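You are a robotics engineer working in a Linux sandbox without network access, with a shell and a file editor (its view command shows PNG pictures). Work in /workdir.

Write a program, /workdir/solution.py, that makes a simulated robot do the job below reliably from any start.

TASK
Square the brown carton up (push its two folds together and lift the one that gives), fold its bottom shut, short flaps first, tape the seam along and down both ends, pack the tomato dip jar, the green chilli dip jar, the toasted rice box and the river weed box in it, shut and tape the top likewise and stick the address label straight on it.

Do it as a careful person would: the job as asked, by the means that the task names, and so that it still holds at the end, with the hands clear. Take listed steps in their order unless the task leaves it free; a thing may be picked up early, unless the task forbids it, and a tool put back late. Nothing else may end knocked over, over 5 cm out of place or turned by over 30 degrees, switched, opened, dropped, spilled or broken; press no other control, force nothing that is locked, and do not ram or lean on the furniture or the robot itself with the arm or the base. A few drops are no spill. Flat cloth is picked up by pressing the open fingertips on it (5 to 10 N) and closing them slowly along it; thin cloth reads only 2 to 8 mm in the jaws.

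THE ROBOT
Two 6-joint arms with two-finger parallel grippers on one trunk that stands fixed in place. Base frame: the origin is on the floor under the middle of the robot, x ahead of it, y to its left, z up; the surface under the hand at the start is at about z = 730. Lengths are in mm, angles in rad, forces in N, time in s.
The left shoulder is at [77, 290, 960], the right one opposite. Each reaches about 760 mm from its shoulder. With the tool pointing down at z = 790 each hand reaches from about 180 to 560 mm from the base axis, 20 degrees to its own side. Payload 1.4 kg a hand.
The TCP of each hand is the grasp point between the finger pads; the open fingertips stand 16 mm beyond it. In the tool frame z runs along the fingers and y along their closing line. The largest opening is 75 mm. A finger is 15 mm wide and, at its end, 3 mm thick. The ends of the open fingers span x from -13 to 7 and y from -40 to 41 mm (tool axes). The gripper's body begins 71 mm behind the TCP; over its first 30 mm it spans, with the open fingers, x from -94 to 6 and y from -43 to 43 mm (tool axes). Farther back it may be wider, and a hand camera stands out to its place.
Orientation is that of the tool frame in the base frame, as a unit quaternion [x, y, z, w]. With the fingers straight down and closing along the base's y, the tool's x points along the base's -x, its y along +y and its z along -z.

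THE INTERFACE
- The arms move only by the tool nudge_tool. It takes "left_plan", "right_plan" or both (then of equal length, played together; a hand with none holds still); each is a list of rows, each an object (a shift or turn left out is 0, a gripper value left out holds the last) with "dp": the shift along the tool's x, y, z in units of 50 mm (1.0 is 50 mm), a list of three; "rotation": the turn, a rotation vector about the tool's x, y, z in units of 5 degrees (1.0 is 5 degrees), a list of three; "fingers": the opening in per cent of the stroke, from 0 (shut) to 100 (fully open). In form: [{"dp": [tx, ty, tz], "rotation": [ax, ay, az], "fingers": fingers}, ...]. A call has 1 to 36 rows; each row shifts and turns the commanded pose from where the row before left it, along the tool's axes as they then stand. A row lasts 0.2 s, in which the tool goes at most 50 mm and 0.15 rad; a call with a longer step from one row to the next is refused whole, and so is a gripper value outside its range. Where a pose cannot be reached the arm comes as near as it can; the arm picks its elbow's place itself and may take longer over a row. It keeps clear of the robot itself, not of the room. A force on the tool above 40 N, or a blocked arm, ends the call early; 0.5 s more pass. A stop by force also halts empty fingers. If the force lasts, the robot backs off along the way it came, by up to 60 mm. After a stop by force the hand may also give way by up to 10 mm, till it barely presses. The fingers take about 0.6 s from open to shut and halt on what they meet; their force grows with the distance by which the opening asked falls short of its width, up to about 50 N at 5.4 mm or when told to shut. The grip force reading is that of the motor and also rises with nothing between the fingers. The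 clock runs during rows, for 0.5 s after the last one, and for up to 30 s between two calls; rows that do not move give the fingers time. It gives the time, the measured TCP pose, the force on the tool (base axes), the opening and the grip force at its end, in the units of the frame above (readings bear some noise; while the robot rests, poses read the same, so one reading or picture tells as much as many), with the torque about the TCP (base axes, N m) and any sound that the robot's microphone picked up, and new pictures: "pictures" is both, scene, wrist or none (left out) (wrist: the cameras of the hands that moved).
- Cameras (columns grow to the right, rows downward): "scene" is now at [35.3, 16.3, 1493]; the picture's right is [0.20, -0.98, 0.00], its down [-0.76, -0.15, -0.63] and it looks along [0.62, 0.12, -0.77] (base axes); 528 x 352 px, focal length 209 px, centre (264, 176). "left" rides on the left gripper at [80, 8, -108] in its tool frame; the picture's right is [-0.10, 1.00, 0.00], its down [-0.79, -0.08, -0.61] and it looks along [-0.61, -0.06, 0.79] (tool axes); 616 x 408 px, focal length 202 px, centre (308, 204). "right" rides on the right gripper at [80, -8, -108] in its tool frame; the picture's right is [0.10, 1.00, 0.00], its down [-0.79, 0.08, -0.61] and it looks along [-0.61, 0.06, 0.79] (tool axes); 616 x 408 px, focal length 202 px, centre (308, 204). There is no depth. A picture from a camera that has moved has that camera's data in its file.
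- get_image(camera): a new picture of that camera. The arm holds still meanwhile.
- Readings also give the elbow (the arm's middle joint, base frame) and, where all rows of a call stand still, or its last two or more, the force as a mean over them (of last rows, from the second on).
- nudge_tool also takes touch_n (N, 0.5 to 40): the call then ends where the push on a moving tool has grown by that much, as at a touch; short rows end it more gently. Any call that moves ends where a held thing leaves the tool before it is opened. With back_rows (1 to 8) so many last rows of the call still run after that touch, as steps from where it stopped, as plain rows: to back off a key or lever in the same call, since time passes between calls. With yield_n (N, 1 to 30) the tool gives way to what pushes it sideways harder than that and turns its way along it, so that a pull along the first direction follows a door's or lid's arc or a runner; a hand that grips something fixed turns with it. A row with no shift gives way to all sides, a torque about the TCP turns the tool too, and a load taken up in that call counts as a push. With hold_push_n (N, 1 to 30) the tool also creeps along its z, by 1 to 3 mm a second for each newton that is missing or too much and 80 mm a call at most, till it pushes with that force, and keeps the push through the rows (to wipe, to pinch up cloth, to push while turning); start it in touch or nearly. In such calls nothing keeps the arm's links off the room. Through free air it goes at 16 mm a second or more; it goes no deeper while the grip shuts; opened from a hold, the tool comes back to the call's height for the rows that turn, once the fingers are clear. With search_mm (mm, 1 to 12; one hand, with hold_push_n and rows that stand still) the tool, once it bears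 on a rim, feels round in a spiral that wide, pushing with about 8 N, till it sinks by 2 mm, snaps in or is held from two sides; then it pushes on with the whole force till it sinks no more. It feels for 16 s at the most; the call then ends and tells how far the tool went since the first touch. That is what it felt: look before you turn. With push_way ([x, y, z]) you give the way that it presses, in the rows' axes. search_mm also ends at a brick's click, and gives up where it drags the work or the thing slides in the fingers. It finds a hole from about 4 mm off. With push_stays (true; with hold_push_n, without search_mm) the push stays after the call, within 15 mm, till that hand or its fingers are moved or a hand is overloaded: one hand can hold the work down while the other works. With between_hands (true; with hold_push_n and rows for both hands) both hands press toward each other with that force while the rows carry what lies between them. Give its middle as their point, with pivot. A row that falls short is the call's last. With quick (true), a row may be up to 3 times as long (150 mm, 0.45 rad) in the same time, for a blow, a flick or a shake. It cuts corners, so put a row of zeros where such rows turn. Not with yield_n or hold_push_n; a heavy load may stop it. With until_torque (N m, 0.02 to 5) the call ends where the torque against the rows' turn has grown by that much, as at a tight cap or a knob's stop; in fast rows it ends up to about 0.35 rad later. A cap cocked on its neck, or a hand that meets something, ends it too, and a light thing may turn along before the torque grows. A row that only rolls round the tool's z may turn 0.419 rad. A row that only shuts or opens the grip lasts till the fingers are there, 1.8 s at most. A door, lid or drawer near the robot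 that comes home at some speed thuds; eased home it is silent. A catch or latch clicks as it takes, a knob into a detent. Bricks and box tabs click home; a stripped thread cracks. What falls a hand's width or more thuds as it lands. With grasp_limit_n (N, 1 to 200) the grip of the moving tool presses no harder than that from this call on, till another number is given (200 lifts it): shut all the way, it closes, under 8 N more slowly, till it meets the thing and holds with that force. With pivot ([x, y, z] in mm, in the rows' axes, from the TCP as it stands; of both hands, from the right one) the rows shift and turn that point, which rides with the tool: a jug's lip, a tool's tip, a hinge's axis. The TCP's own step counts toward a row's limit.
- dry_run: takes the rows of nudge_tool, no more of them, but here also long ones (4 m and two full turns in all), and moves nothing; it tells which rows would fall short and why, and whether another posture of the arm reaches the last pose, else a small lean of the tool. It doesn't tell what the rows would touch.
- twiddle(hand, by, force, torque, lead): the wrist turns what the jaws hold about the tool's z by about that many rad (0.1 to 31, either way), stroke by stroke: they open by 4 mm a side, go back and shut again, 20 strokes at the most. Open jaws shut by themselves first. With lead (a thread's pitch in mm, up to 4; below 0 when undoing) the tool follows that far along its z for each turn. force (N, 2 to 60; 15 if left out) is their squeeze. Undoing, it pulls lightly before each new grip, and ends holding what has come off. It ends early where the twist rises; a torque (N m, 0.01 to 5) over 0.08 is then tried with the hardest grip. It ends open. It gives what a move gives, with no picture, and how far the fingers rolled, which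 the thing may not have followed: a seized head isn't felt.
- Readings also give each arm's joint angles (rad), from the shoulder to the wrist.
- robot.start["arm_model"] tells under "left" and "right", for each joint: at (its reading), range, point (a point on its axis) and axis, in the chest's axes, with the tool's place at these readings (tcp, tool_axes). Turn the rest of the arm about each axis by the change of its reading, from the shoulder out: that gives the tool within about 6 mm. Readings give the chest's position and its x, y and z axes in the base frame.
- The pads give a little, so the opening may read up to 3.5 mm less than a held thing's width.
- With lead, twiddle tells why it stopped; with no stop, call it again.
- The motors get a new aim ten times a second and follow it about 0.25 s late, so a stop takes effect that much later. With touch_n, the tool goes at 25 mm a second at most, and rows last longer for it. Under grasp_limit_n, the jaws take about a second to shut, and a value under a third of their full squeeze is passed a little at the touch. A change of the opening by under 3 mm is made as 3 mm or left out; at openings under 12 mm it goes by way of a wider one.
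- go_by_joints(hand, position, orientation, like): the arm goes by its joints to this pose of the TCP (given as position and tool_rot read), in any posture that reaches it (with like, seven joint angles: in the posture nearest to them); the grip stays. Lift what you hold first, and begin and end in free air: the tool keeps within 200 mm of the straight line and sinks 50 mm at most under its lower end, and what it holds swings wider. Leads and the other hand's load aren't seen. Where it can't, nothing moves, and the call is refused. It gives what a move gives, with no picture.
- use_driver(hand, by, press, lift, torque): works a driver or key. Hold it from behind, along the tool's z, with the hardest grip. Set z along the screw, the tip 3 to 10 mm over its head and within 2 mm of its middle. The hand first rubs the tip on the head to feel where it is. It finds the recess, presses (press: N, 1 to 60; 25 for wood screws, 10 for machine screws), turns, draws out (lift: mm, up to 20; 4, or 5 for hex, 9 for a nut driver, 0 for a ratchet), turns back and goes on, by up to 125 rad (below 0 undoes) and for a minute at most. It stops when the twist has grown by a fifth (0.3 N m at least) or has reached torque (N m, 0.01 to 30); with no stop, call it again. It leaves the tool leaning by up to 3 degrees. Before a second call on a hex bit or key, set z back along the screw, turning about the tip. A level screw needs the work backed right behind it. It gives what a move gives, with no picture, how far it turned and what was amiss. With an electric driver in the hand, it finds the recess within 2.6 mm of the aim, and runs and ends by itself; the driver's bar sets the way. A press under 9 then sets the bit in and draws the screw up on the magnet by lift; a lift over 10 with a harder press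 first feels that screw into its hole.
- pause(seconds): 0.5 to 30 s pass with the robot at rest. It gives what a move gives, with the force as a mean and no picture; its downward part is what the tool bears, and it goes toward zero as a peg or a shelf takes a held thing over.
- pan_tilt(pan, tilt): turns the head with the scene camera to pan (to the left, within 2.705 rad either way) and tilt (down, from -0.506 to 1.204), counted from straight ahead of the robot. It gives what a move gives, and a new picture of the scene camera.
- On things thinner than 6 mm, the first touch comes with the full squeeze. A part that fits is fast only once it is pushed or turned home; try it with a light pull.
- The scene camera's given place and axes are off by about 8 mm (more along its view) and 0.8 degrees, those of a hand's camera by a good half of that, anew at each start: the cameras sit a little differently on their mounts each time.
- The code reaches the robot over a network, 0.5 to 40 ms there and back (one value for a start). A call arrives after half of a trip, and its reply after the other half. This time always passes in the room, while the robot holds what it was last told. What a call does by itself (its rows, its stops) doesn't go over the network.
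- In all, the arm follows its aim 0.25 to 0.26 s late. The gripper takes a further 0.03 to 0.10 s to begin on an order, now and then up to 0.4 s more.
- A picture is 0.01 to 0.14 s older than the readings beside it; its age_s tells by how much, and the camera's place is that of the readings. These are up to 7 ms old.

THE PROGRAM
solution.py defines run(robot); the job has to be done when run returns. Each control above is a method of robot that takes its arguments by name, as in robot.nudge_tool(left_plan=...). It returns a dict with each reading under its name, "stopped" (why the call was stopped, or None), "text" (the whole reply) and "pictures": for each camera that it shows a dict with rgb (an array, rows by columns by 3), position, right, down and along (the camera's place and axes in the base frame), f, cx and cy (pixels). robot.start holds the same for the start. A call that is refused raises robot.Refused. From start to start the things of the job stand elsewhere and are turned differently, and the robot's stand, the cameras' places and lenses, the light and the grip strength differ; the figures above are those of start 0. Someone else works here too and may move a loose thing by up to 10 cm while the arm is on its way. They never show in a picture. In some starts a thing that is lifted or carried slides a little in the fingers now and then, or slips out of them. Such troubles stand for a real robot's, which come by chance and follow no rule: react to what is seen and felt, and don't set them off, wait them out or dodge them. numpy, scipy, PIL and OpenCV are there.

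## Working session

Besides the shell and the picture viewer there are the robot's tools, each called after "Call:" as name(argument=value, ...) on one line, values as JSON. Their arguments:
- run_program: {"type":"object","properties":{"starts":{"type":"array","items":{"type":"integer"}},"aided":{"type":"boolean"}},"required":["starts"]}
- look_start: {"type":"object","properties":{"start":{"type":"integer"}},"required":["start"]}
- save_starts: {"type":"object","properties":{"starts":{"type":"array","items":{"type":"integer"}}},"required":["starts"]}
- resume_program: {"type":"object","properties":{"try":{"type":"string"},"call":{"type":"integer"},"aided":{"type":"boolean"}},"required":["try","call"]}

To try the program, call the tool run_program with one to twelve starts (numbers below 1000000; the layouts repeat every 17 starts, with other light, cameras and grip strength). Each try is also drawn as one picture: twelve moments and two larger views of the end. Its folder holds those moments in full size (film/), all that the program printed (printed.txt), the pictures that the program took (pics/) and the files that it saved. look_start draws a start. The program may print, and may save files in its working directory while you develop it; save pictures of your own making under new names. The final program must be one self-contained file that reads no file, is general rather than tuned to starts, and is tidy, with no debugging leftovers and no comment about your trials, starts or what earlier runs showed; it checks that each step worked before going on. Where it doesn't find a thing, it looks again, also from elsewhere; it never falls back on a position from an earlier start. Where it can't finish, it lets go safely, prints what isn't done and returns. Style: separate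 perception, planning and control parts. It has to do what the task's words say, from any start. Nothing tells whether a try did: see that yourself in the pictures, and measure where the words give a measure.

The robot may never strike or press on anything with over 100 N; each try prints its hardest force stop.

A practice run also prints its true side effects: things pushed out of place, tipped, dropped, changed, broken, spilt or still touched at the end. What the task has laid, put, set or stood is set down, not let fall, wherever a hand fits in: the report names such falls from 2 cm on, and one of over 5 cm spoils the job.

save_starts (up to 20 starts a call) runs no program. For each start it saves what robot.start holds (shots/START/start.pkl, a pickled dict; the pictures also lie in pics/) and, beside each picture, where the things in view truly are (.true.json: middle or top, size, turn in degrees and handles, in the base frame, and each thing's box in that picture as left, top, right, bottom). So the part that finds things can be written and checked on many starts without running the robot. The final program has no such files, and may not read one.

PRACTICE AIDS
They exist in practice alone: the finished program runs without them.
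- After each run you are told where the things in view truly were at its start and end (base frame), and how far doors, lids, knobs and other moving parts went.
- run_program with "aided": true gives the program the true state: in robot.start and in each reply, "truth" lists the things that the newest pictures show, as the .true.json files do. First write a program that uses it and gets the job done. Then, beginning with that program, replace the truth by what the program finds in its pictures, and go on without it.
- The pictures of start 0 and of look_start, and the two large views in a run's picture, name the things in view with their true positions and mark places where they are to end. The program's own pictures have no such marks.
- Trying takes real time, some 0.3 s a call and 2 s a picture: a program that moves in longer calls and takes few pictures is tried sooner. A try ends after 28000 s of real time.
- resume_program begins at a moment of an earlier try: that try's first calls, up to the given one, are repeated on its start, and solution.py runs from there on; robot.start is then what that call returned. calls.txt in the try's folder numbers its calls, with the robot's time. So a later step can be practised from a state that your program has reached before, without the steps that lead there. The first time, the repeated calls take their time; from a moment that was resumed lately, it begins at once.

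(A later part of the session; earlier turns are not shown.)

```bash
cd /workdir && ls && cat x.py && cat mk.sh
```

```text
__pycache__
cal1.pkl
cal1.py
cal3.py
calib11.pkl
calib13.pkl
calib5.pkl
crop.py
devh.py
fake.py
kin.py
last.sh
lib.py
mk.sh
mont.py
old
pics
runs
shots
solution.py
src
start0
summ.py
things.pkl
view.py
x.py
xlib.py
RESUME=('049_start5',343)
def main(b):
    L,R=b.left,b.right
    c=b.box(); g=b.mem['g']; S=seam(c,'bottom').moved(-4*Z)
    b.go(L,Pose((400,330,1000),axes(vec(.2,-.8,-.55),-Z)),carton=c)
    b.mem['side']=b.mem['side']*.5
    roll(b,S,g,[(10,12,0,90,7),(25,12,15,90,7),(40,12,30,90,7),(55,12,45,90,7),(72,12,57,90,7),(90,12,60,90,7)])
    c=b.box(); S=seam(c,'bottom').moved(-4*Z); b.look('left')
    roll(b,S,g,[(105,12,60,90,3),(114,9,60,120,1.5),(120,0,60,170,1),(120,-15,60,180,1)])
    c=b.box(); S=seam(c,'bottom').moved(-4*Z); b.look('left')
    roll(b,S,g,[(119,-32,60,180,1),(119,-50,60,180,1)])
    c=b.box(); S=seam(c,'bottom').moved(-4*Z); b.look('left')
    roll(b,S,g,[(119,-52,48,180,1),(122,-52,38,180,1),(125,-52,28,180,1)])
    c=b.box(); b.look('left')
cat src/*.py devh.py xlib.py ${1:-x.py} > solution.py && python fake.py
```

```bash
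cd /workdir && cat src/10_geometry.py src/30_planning.py src/40_control.py
```

```text
import cv2
import numpy as np
from scipy.ndimage import map_coordinates
from scipy.spatial.transform import Rotation

# ======================================================================
# Geometry: poses, the arm's kinematics and the shapes of the things
# ======================================================================

TABLE = 730.0
X, Y, Z = np.eye(3)


class Trouble(Exception):
    """A step did not work."""


def vec(*values):
    return np.array(values, float)


def norm(v):
    return np.linalg.norm(v, axis=-1)


def unit(v):
    return np.asarray(v, float) / norm(v)[..., None]


def cross(a, b):
    return a[..., [1, 2, 0]] * b[..., [2, 0, 1]] - a[..., [2, 0, 1]] * b[..., [1, 2, 0]]


def apply(R, v):
    v = np.asarray(v, float)
    return v @ R.T if R.ndim == 2 else (R @ v[..., None])[..., 0]


def about(axis, radians):
    """Rotations about one of the three coordinate axes."""
    R = np.zeros(np.shape(radians) + (3, 3))
    i, j = (axis + 1) % 3, (axis + 2) % 3
    R[..., axis, axis] = 1
    R[..., i, i] = R[..., j, j] = np.cos(radians)
    R[..., j, i] = np.sin(radians)
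    R[..., i, j] = -R[..., j, i]
    return R


def rx(degrees):
    return about(0, np.radians(degrees))


def ry(degrees):
    return about(1, np.radians(degrees))


def rz(degrees):
    return about(2, np.radians(degrees))


def sin(degrees):
    return np.sin(np.radians(degrees))


def cos(degrees):
    return np.cos(np.radians(degrees))


def exp_rot(v):
    return Rotation.from_rotvec(np.reshape(v, (-1, 3))).as_matrix().reshape(np.shape(v) + (3,))


def log_rot(R):
    return Rotation.from_matrix(R).as_rotvec()


def wrap(degrees, period=360):
    return (degrees + period / 2) % period - period / 2


def heading(v):
    return np.degrees(np.arctan2(v[..., 1], v[..., 0]))


def axes(z, x):
    """The frame whose z is given and whose x is nearest to the given one."""
    z = unit(z)
    x = unit(x - z * (x * z).sum(-1, keepdims=True))
    return np.stack(np.broadcast_arrays(x, cross(z, x), z), -1)


def down(yaw=0, pitch=0, roll=0):
    """Fingers down, pitched forward, headed by yaw and rolled about themselves."""
    return rz(yaw) @ ry(-pitch) @ np.diag([-1.0, 1, -1]) @ rz(roll)


def grid(*ranges):
    """All combinations of the values, as one flat array for each range."""
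    return [g.ravel().astype(float) for g in np.meshgrid(*ranges, indexing="ij")]


class Pose:
    """A place and an orientation, or an array of them."""

    def __init__(self, p=(0, 0, 0), R=np.eye(3)):
        p, R = np.asarray(p, float), np.asarray(R, float)
        if p.shape[:-1] != R.shape[:-2]:
            shape = np.broadcast_shapes(p.shape[:-1], R.shape[:-2])
            p, R = np.broadcast_to(p, shape + (3,)), np.broadcast_to(R, shape + (3, 3))
        self.p, self.R = p, R

    @staticmethod
    def stack(poses, axis=0):
        return Pose(np.stack(np.broadcast_arrays(*[pose.p for pose in poses]), axis),
                    np.stack(np.broadcast_arrays(*[pose.R for pose in poses]), axis))

    def __mul__(self, other):
        return Pose(self(other.p), self.R @ other.R)

    def __call__(self, points):
        return apply(self.R, points) + self.p

    def __getitem__(self, index):
        return Pose(self.p[index], self.R[index])

    def __len__(self):
        return len(self.p)

    def inverse(self):
        R = np.swapaxes(self.R, -1, -2)
        return Pose(-apply(R, self.p), R)

    def local(self, points):
        return apply(np.swapaxes(self.R, -1, -2), points - self.p)

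    def moved(self, shift):
        return Pose(self.p + shift, self.R)

    def backed(self, distance):
        """Drawn back along its own z."""
        return self.moved(-distance * self.R[..., 2])

    def turned(self, R, centre):
        return Pose(centre + apply(R, self.p - centre), R @ self.R)

    def towards(self, other, part):
        part = np.asarray(part, float)[..., None]
        return Pose(self.p + (other.p - self.p) * part,
                    self.R @ exp_rot(log_rot(self.R.T @ other.R) * part))

    def gap(self, other):
        """Distance in mm and angle in radians to another pose."""
        cosine = ((self.R * other.R).sum((-1, -2)) - 1) / 2
        return norm(other.p - self.p), np.arccos(np.clip(cosine, -1, 1))


def on_table(x, y, yaw, height=0.0):
    return Pose(np.stack(np.broadcast_arrays(x, y, TABLE + height), -1), rz(yaw))


FINGERTIP = vec(0, 0, 16)


def tip_pose(point, R, tip=FINGERTIP):
    """The tool pose that puts a point of the tool at a place."""
    return Pose(point - apply(R, tip), R)


class Chain:
    """An arm's kinematics as its motors tell them."""
    JOINTS = [0, 1, 3, 4, 5, 6]
    SHOULDER, UPPER, FORE, WRIST, HAND = 20.0, 264.0, vec(245, 0, 60), 74.0, vec(44, 0, 166.3)
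    FOLDED_ELBOW = 2.55
    TOOL = np.array([[0.0, 0, 1], [0, 1, 0], [-1, 0, 0]])

    def __init__(self, name, model):
        self.side = 1 if name == "right" else -1
        self.base = vec(60, -300 * self.side, 960)
        self.low, self.high = np.array(model["range"])[self.JOINTS].T
        self.high[2] = min(self.high[2], self.FOLDED_ELBOW)

    def links(self, q):
        """The tool's pose, and a point and the direction of each joint's axis."""
        q = np.moveaxis(q, -1, 0)
        yaw = about(2, self.side * q[0])
        upper = yaw @ about(1, q[1])
        fore = upper @ about(1, q[2] - np.pi / 2)
        link = fore @ about(1, q[3])
        wrist = link @ about(2, self.side * (np.pi / 2 - q[4]))
        tool = wrist @ about(0, self.side * q[5]) @ self.TOOL
        points = self.base + np.cumsum(np.stack(
            [0 * yaw[..., 0], self.SHOULDER * yaw[..., 0], self.UPPER * upper[..., 2],
             fore @ self.FORE, self.WRIST * link[..., 0], 0 * yaw[..., 0]], -2), -2)
        directions = np.stack([self.side * yaw[..., 2], yaw[..., 1], yaw[..., 1], yaw[..., 1],
                               -self.side * link[..., 2], self.side * wrist[..., 0]], -2)
        return Pose(points[..., 5, :] + tool @ self.HAND, tool), points, directions

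    def forward(self, q):
        return self.links(q)[0]

    def inverse(self, pose):
        """Joint angles for poses, regardless of their ranges, and the reach that is to spare."""
        wrist = pose(-self.HAND) - self.base
        yaw = np.arctan2(wrist[..., 1], wrist[..., 0])
        R = about(2, -yaw) @ pose.R @ self.TOOL.T
        pitch = np.arctan2(-R[..., 2, 0], R[..., 0, 0])
        swing = np.arcsin(np.clip(R[..., 1, 0], -1, 1))
        roll = np.arctan2(-R[..., 1, 2], R[..., 1, 1])
        ahead = norm(wrist[..., :2]) - self.SHOULDER - self.WRIST * np.cos(pitch)
        up = wrist[..., 2] + self.WRIST * np.sin(pitch)
        span, fore = np.hypot(ahead, up), norm(self.FORE)
        bend = np.arccos(np.clip((span ** 2 - self.UPPER ** 2 - fore ** 2) / (2 * self.UPPER * fore), -1, 1))
        shoulder = np.arctan2(ahead, up) - np.arctan2(fore * np.sin(bend), self.UPPER + fore * np.cos(bend))
        elbow = bend + np.arctan2(self.FORE[2], self.FORE[0])
        q = [self.side * yaw, shoulder, elbow, pitch - shoulder - elbow + np.pi / 2,
             np.pi / 2 - self.side * swing, self.side * roll]
        return np.stack(q, -1), self.UPPER + fore - span


class ArmModel:
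    """The true arm: the chain with its calibration, its flex and its camera's mount."""
    STIFFNESS = vec(80, 80, 80, 10.5, 10.5, 10.5)
    FLEX = 0.15 / STIFFNESS
    GIVE = 1 / STIFFNESS + FLEX
    SAG = np.radians([0, 0.3, 0.4, 1.0, 1.0, 0])
    SPREAD = np.concatenate([np.radians([0.6, 0.5, 0.9, 3.5, 2.5, 1.3]), [20] * 3,
                             [4] * 3, np.radians([0.6] * 3)])

    def __init__(self, chain, mount):
        self.chain, self.given_mount = chain, mount
        self.calibration = np.zeros(15)

    def sag(self, q):
        tool, points, directions = self.chain.links(q)
        hand, forearm = tool((-40, 0, -110))[..., None, :], points[..., 2:4, :].mean(-2, keepdims=True)
        lever = -cross(directions, hand - points)[..., 2]
        lever[..., :3] -= cross(directions, forearm - points)[..., :3, 2]
        return self.SAG * lever / 300

    def true_joints(self, q_read):
        return q_read + self.calibration[:6] + self.sag(q_read)

    def read_joints(self, q):
        return q - self.calibration[:6] - self.sag(q)

    def links(self, q):
        tool, points, directions = self.chain.links(q)
        shift = self.calibration[6:9]
        return tool.moved(shift), points + shift, directions

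    def forward(self, q):
        return self.links(q)[0]

    def inverse(self, pose):
        """Joint angles for poses, and how far (rad) they stay within the arm's limits."""
        q, spare = self.chain.inverse(pose.moved(-self.calibration[6:9]))
        return q, np.minimum(self.margin(q), spare / 80)

    def margin(self, q):
        offset = self.calibration[:6]
        return np.minimum(q - self.chain.low - np.maximum(offset, 0),
                          self.chain.high + np.minimum(offset, 0) - q).min(-1)

    def torques(self, q, force, at=(0, 0, 0)):
        """Joint torques with which a point of the tool exerts a force."""
        tool, points, directions = self.links(q)
        return cross(directions, tool(at)[..., None, :] - points) @ np.asarray(force, float) / 1000

    def stiffness(self, q, at):
        """Force per mm at a point of the tool."""
        levers = self.torques(q, np.eye(3), at)
        return np.linalg.inv(1000 * levers.T @ (levers * self.GIVE[:, None]))

    def mount(self, calibration=None):
        c = self.calibration if calibration is None else calibration
        return self.given_mount * Pose(c[9:12], exp_rot(c[12:15]))

    def camera(self, q_sagged, calibration):
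        tool = self.chain.forward(q_sagged + calibration[:6]).moved(calibration[6:9])
        return tool * self.mount(calibration)


class Solid:
    """A box, or an upright cylinder, about the origin of its pose."""

    def __init__(self, pose, size, cylinder=False):
        self.pose, self.half, self.cylinder = pose, vec(*size) / 2, cylinder

    def placed(self, pose):
        return Solid(pose * self.pose, 2 * self.half, self.cylinder)

    def distance(self, points):
        local = np.abs(self.pose.local(points))
        if self.cylinder:
            local[..., 0], local[..., 1] = np.hypot(local[..., 0], local[..., 1]), 0
        beyond = local - self.half
        return norm(np.maximum(beyond, 0)) + np.minimum(beyond.max(-1), 0)

    def balls(self, spacing=30):
        """Balls (x, y, z, radius) that stand in for the solid while it is carried."""
        radius = min(self.half.min(), spacing / 2)
        points = np.column_stack(grid(*[np.linspace(radius - h, h - radius, 1 + int(np.ceil(
            2 * (h - radius) / spacing))) for h in self.half]))
        if self.cylinder:
            points[:, :2] *= np.minimum(1, (self.half[0] - radius) / (norm(points[:, :2]) + 1e-6))[:, None]
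        return np.column_stack([self.pose(points), np.full(len(points), radius)])


class Carton:
    """The carton's shape. Its frame lies in the middle of the squared walls: x runs
    from the left wall to the right, y from the bottom to the top, z from front to back."""
    LENGTH, WIDTH, CARD, FLAP = 210.0, 150.0, 3.5, 75.0
    HINGE = {"front": 48.0, "right": 44.5, "back": 48.0, "left": 44.5}
    ENDS = {"bottom": -1, "top": 1}
    HALF = vec(LENGTH / 2 + CARD, 48 + CARD / 2, WIDTH / 2 + CARD)

    def __init__(self, pose, shear=90.0):
        self.pose, self.shear = pose, shear
        self.flaps = {(wall, end): 0.0 for wall in self.HINGE for end in self.ENDS}

    def copy(self, pose=None, shear=None):
        other = Carton(self.pose if pose is None else pose, self.shear if shear is None else shear)
        other.flaps = dict(self.flaps)
        return other

    def corners(self):
        """The four upright creases: front left, front right, back right, back left."""
        a, b = vec(-self.LENGTH / 2, 0, -self.WIDTH / 2), vec(self.LENGTH / 2, 0, -self.WIDTH / 2)
        side = self.WIDTH * vec(cos(self.shear), 0, sin(self.shear))
        return [a, b, b + side, a + side]

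    def wall(self, name):
        """A wall's frame in the carton's: x along it, y up it, z inward. Also its length."""
        corners, i = self.corners(), list(self.HINGE).index(name)
        a, b = corners[i], corners[(i + 1) % 4]
        R = axes(cross(b - a, Y), b - a)
        return Pose((a + b) / 2 - R[:, 2] * self.CARD / 2, R), norm(b - a)

    def flap(self, name, end, angle=None):
        """A flap's frame in the carton's: at its hinge, y out along it, z to its inner face."""
        angle = self.flaps[name, end] if angle is None else angle
        sign = self.ENDS[end]
        hinge = Pose((0, sign * self.HINGE[name], 0), rz(90 - 90 * sign) @ rx(angle))
        return self.wall(name)[0] * hinge

    def panels(self):
        """The twelve boards as solids in the carton's frame."""
        panels = {}
        for name, hinge in self.HINGE.items():
            frame, length = self.wall(name)
            panels[name, "wall"] = Solid(frame, (length, 2 * hinge, self.CARD))
            for end in self.ENDS:
                panels[name, end] = Solid(self.flap(name, end) * Pose((0, self.FLAP / 2, 0)),
                                          (length - 2 * self.CARD, self.FLAP, self.CARD))
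        return panels

    def solids(self):
        return [panel.placed(self.pose) for panel in self.panels().values()]


class Gun:
    """The tape gun. Its frame is under its middle as it lies, x toward its head."""
    ROLL, ROLL_RADIUS = vec(41, 10, 29), 52.5
    ROLLER, ROLLER_RADIUS = vec(142, -50, 29), 12.0
    HANDLE = vec(-87, -16, 29)
    WEIGHT, BALANCE = 4.3, vec(30, -5, 25)
    SOLIDS = [Solid(Pose(ROLL), (105, 105, 56), True), Solid(Pose(HANDLE), (134, 22, 36)),
              Solid(Pose(ROLLER), (24, 24, 56), True), Solid(Pose((118, -26, 29), rz(-55)), (50, 20, 56)),
              Solid(Pose((0, -3, 3)), (70, 50, 6))]


# ======================================================================
# Planning
# ======================================================================

def hand_balls(opening):
    """Balls (x, y, z, radius) that fill the gripper, in the tool's frame; fingertips first."""
    balls = []
    for z, xs, out, radius in ((13, (-9, 2), 1.5, 3), (4, (-14, -6, 2), 1.5, 4), (-10, (-25, -12, 0), 2, 6),
                               (-28, (-44, -24, -3), 5, 9), (-55, (-80, -57, -33, -8), 11, 14)):
        balls += [(x, side * (opening / 2 + out), z, radius) for side in (1, -1) for x in xs]
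    balls += [(x, y, -84, 16) for x in (-80, -56, -32, -8) for y in (-29, 0, 29)]
    balls += [(-44, 0, z, 31) for z in (-115, -140, -170)]
    balls += [(x, 0, -118, 10) for x in (0, 25, 50)] + [(86, 0, -116, 24)]
    return np.array(balls, float)


TIP_BALLS, FINGER_BALLS = 10, 22
ARM_RADII = vec(34, 44, 36, 36, 38, 40, 58, 42, 42)


def body_balls(model, q, opening, held=None):
    """Centres and radii of the balls that fill an arm and what it holds."""
< truncated lines 395-420 >
...).sum(-1)[..., None] + (b ** 2).sum(-1)[..., None, :] - 2 * a @ np.swapaxes(b, -1, -2)
    return (np.sqrt(np.maximum(squares, 0)) - a_radii[:, None] - b_radii).min((-1, -2))


class Space:
    """The room as one arm finds it.

    The whole arm keeps off the solids, and off the balls of the other arm. The first
    few balls of the fingers, and what the hand holds, may touch what is near."""
    FLOOR = Solid(Pose((900, 0, TABLE - 100)), (1400, 2400, 200))
    BODY = [Solid(Pose((-20, 0, 868)), (390, 1000, 56)), Solid(Pose((0, 0, 1200)), (80, 80, 620), True)]

    def __init__(self, model, opening, solids, near=(), other=None, held=None, free_balls=TIP_BALLS):
        self.model, self.opening, self.other, self.held = model, opening, other, held
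        self.solids, self.near, self.free_balls = [*self.BODY, *solids], list(near), free_balls

    def balls(self, q):
        return body_balls(self.model, q, self.opening, self.held)

    def clearance(self, q):
        centres, radii = self.balls(q)
        least = distance_to(self.solids, centres, radii)
        if self.near:
            rest = np.r_[self.free_balls:len(hand_balls(0)), -len(ARM_RADII):0]
            least = np.minimum(least, distance_to(self.near, centres[..., rest, :], radii[rest]))
        if self.other is not None:
            least = np.minimum(least, distance_between((centres, radii), self.other) - 10)
        return least

    def rate(self, paths, enough=15.0, supple=0.25):
        """Merit of each row of tool poses: 1 if roomy, under 0 if it collides or is out of reach."""
        q, margin = self.model.inverse(paths)
        merit = np.minimum(margin.min(1) / supple, 1)
        merit[np.abs(np.diff(q, axis=1)).max((1, 2), initial=0) > 2.0] = -1
        for part in np.array_split(np.nonzero(merit > 0)[0], 1 + (merit > 0).sum() * q.shape[1] // 400):
            if len(part):
                merit[part] = np.minimum(merit[part], self.clearance(q[part]).min(1) / enough)
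        return merit

    def best(self, paths, cost=0.0, **options):
        """The index of the best of several paths."""
        merit = self.rate(paths, **options)
        if merit.max() <= 0:
            raise Trouble("no way for the hand was found")
        return int(np.argmax(np.where(merit > 0, merit - cost, -np.inf)))

    def passable(self, a, b, floor):
        count = 2 + int(np.abs((b - a) * vec(500, 500, 400, 260, 200, 110)).sum() / 22)
        q = np.linspace(a, b, count)
        return (self.clearance(q) >= floor(q)).all()

    def route(self, start, goal):
        """Joint waypoints from start to goal through free air, with room to spare if there is any."""
        try:
            return self.route_with(18.0, start, goal)
        except Trouble:
            return self.route_with(6.0, start, goal)

    def route_with(self, margin, start, goal):
        ends = np.array([start, goal])
        places, slack = self.model.forward(ends), np.minimum(self.clearance(ends), margin) - 1.5

        def floor(q):
            length, angle = places.gap(self.model.forward(q)[:, None])
            return np.minimum(margin, (slack + 0.1 * (length + 100 * angle)).min(1))

        if self.passable(start, goal, floor):
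            return [goal]
        outs, ins = self.escapes(start, floor), self.escapes(goal, floor)
        ways = sorted(([start, a, b, goal] for a in outs for b in ins), key=lambda way: norm(np.diff(way, axis=0)).sum())
        for way in ways:
            if self.passable(way[1], way[2], floor):
                return self.shortened(way, floor)
        way = self.grow_trees(*[max(side, key=lambda q: self.clearance(q)) for side in (outs, ins)], floor)
        return self.shortened([start, *way, goal], floor)

    def escapes(self, q, floor):
        """A posture itself, and those that are freely reached from it by backing and rising."""
        pose = self.model.forward(q)
        back, up = vec((0, 60, 40, 0, 60, 0), (70, 0, 70, 140, 140, 220))
        joints, margin = self.model.inverse(pose.backed(back[:, None]).moved(up[:, None] * Z))
        return [q] + [other for other in joints[margin > 0.03] if self.passable(q, other, floor)]

    def grow_trees(self, start, goal, floor):
        trees, random = [([start], [None]), ([goal], [None])], np.random.default_rng(0)
        low = np.maximum(np.minimum(start, goal) - 0.9, self.model.chain.low + 0.1)
        high = np.minimum(np.maximum(start, goal) + 0.9, self.model.chain.high - 0.1)

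        def extend(tree, target, step):
            nodes, parents = tree
            i = int(np.argmin(norm(np.array(nodes) - target)))
            q = nodes[i] + (target - nodes[i]) * min(1, step / (norm(target - nodes[i]) + 1e-9))
            if not self.passable(nodes[i], q, floor):
                return False
            nodes.append(q)
            parents.append(i)
            return True

        def branch(tree):
            i, way = len(tree[0]) - 1, []
            while i is not None:
                way.append(tree[0][i])
                i = tree[1][i]
            return way

        for n in range(600):
            one, other = trees[n % 2], trees[1 - n % 2]
            target = random.uniform(low, high)
            if n % 4 < 2:
                target = np.clip(random.normal(one[0][random.integers(len(one[0]))], 0.25), low, high)
            if extend(one, target, 0.4) and extend(other, one[0][-1], 9):
                return branch(trees[0])[::-1] + branch(trees[1])[1:]
        raise Trouble("no free way for the arm was found")

    def shortened(self, way, floor):
        short, i = [], 0
        while i < len(way) - 1:
            i = next(j for j in range(len(way) - 1, i, -1) if j == i + 1 or self.passable(way[i], way[j], floor))
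            short.append(way[i])
        return short


# ======================================================================
# Control
# ======================================================================

class Arm:
    """One arm's state: what it was told, and where it truly is."""

    def __init__(self, name, start):
        self.name = name
        chain = Chain(name, start["arm_model"][name])
        reading = self.reading(start)
        self.model = ArmModel(chain, reading.inverse() * View(name, start["pictures"][name]).given)
        self.read(start)
        self.fingers = 100 * min(1, self.width / 75)
        self.load, self.held = (0.0, np.zeros(3)), None
        self.forget_command()

    def reading(self, reply):
        rotation = Rotation.from_quat(reply[self.name + "_tool_rot"]).as_matrix()
        return Pose(reply[self.name + "_position"], rotation)

    def read(self, reply):
        chain = self.model.chain
        q = np.array(reply[self.name + "_joint angles"])[chain.JOINTS]
        self.read_pose = self.reading(reply)
        self.q_read = q + np.clip(chain.inverse(self.read_pose)[0] - q, -0.001, 0.001)
        self.force = np.array(reply[self.name + "_ft_force"], float)
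        self.width = reply[self.name + "_grip_width"]

    def forget_command(self):
        """Take the arm's present place for its command."""
        self.command, self.q_command = self.read_pose, self.q_read
        self.q_goal = self.model.true_joints(self.q_read)
        self.lead, self.push = np.zeros(6), np.zeros(3)
        self.trim = np.zeros(6)

    def carrying(self, q):
        """How far the joints must lead to bear what the hand holds."""
        weight, at = self.load
        return self.model.torques(q, weight * Z, at) * self.model.GIVE if weight else 0

    @property
    def q_flexed(self):
        """The read joints, with the links' flex under the present load."""
        model = self.model
        load = (self.q_command - self.q_read) * model.STIFFNESS
        load -= np.clip(load, -0.04 * model.STIFFNESS ** 0.6, 0.04 * model.STIFFNESS ** 0.6)
        return self.q_read + model.sag(self.q_read) - load * model.FLEX

    @property
    def q(self):
        return self.q_flexed + self.model.calibration[:6]

    @property
    def pose(self):
        return self.model.forward(self.q)

    @property
    def goal(self):
        return self.model.forward(self.q_goal)

    @property
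    def lag(self):
        """From where the tool is to where it should be."""
        return self.goal.p - self.pose.p


class Go:
    """A waypoint: a pose or joint angles, the opening in mm, and a force to exert."""

    def __init__(self, to=None, opening=None, push=None, at=FINGERTIP):
        self.to, self.opening, self.push, self.at = to, opening, push, at


class Rig:
    """Moves the arms in true coordinates and takes calibrated pictures."""

    def __init__(self, robot):
        self.robot = robot
        self.left, self.right = Arm("left", robot.start), Arm("right", robot.start)
        self.arms = {"left": self.left, "right": self.right}
        self.calibration = Calibration({name: arm.model for name, arm in self.arms.items()})

    def call(self, control, **arguments):
        try:
            reply = getattr(self.robot, control)(**arguments)
        except self.robot.Refused as refusal:
            raise Trouble(f"the robot refused a call: {refusal}") from None
        if "left_position" in reply:
            for arm in self.arms.values():
                arm.read(reply)
        return reply

    def look(self, camera):
        view = View(camera, self.call("get_image", camera=camera)["pictures"][camera])
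        if camera in self.arms:
            arm = self.arms[camera]
            view.q, view.tool, view.opening = arm.q_flexed, arm.pose, arm.width
        view.pose = self.calibration.camera(view)
        return view

    def move(self, left=None, right=None, speed=150, spin=0.6, rest=0, **options):
        """Lead one or both arms through waypoints together. Returns why it stopped, if it did."""
        ways = {arm: way if isinstance(way, list) else [way]
                for arm, way in ((self.left, left), (self.right, right)) if way is not None}
        steps = {arm: [(arm.q_goal, arm.lead, arm.fingers)] for arm in ways}
        for i in range(max(map(len, ways.values()))):
            legs = {arm: way[i] if i < len(way) else Go() for arm, way in ways.items()}
            legs = {arm: leg if isinstance(leg, Go) else Go(leg) for arm, leg in legs.items()}
            count = max(self.rows_needed(arm, steps[arm][-1], leg, speed / 5, spin / 5)
                        for arm, leg in legs.items())
            for arm, leg in legs.items():
                steps[arm] += self.interpolate(arm, steps[arm][-1], leg, count)
                arm.push = arm.push if leg.push is None else leg.push
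        steps = {arm: rows[1:] + rows[-1:] * rest for arm, rows in steps.items()}
        for first in range(0, len(next(iter(steps.values()))), 36):
            stopped = self.play({arm: rows[first:first + 36] for arm, rows in steps.items()}, options)
            if stopped:
                return stopped
        return None

    @staticmethod
    def lead_for(arm, q, leg, lead):
        if leg.push is None:
            return lead
        return arm.model.torques(q, leg.push, leg.at) * arm.model.GIVE

    @staticmethod
    def joints_along(arm, q, leg, parts):
        if leg.to is None:
            return np.tile(q, (len(parts), 1))
        if isinstance(leg.to, np.ndarray):
            return q + (leg.to - q) * parts[:, None]
        joints, margin = arm.model.inverse(arm.model.forward(q).towards(leg.to, parts))
        if margin[parts > 0].min() < -0.08:
            raise Trouble(f"the {arm.name} hand cannot reach a place")
        return joints

    def rows_needed(self, arm, before, leg, shift, angle):
        q, lead, _ = before
        parts = np.linspace(0, 1, 9)
        joints = self.joints_along(arm, q, leg, parts)
        joints = joints + lead + (self.lead_for(arm, joints, leg, lead) - lead) * parts[:, None]
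        poses = arm.model.forward(joints)
        length, turned = 8 * np.max(poses[:-1].gap(poses[1:]), 1)
        swing = 8 * np.abs(np.diff(joints, axis=0)).max()
        return max(1, int(np.ceil(max(length / shift, turned / angle, swing / 0.25) - 1e-6)))

    def interpolate(self, arm, before, leg, count):
        q, lead, fingers = before
        if leg.opening is not None:
            fingers = float(np.clip(leg.opening / 0.75, 0, 100))
        parts = np.arange(1, count + 1) / count
        joints = self.joints_along(arm, q, leg, parts)
        leads = lead + (self.lead_for(arm, joints, leg, lead) - lead) * parts[:, None]
        return [(q, lead, fingers) for q, lead in zip(joints, leads)]

    def play(self, steps, options):
        plans, ends = {}, {}
        for arm, rows in steps.items():
            plan, command, fingers, chain = [], arm.command, arm.fingers, arm.model.chain
            for q, lead, opening in rows:
                q_command = np.clip(arm.model.read_joints(q) + lead + arm.carrying(q) + arm.trim,
                                    chain.low + 0.003, chain.high - 0.003)
                pose = chain.forward(q_command)
                length, angle = command.gap(pose)
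                pose = command.towards(pose, min(1, 49 / (length + 1e-6), 0.148 / (angle + 1e-6)))
                step = command.inverse() * pose
                plan.append({"dp": (step.p / 50).tolist(),
                             "rotation": (np.degrees(log_rot(step.R)) / 5).tolist()})
                if opening != fingers:
                    plan[-1]["fingers"] = fingers = opening
                command = pose
            plans[arm.name + "_plan"], ends[arm] = plan, (command, q_command, *rows[-1])
        reply = self.call("nudge_tool", **plans, **options)
        stopped = reply["stopped"] or ("out of reach" if "out of reach" in reply["text"] else None)
        for arm, end in ends.items():
            arm.command, arm.q_command, arm.q_goal, arm.lead, arm.fingers = end
            if stopped:
                arm.forget_command()
        return stopped

    def settle(self, *arms, within=1.0, tries=3):
        """In free air, make up for friction and load till the tools are at their goals."""
        for _ in range(tries):
            late = [arm for arm in arms if np.linalg.norm(arm.lag) > within]
            if not late:
                return
            for arm in late:
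                arm.trim = np.clip(arm.trim + 0.9 * (arm.q_goal - arm.q), -0.2, 0.2)
            self.move(**{arm.name: Go() for arm in late})

    def bear(self, arm, push, at=FINGERTIP):
        """Change the force of a tool that rests on something, in steps that the robot allows."""
        before = arm.push
        lead = np.linalg.solve(arm.model.stiffness(arm.q, at), push - before)
        for part in np.linspace(0, 1, 2 + int(norm(lead) / 26))[1:]:
            self.move(speed=240, spin=0.73, **{arm.name: Go(push=before + (push - before) * part, at=at)})

    def grip(self, arm, opening, **options):
        return self.move(**{arm.name: Go(opening=opening)}, rest=1, **options)
```

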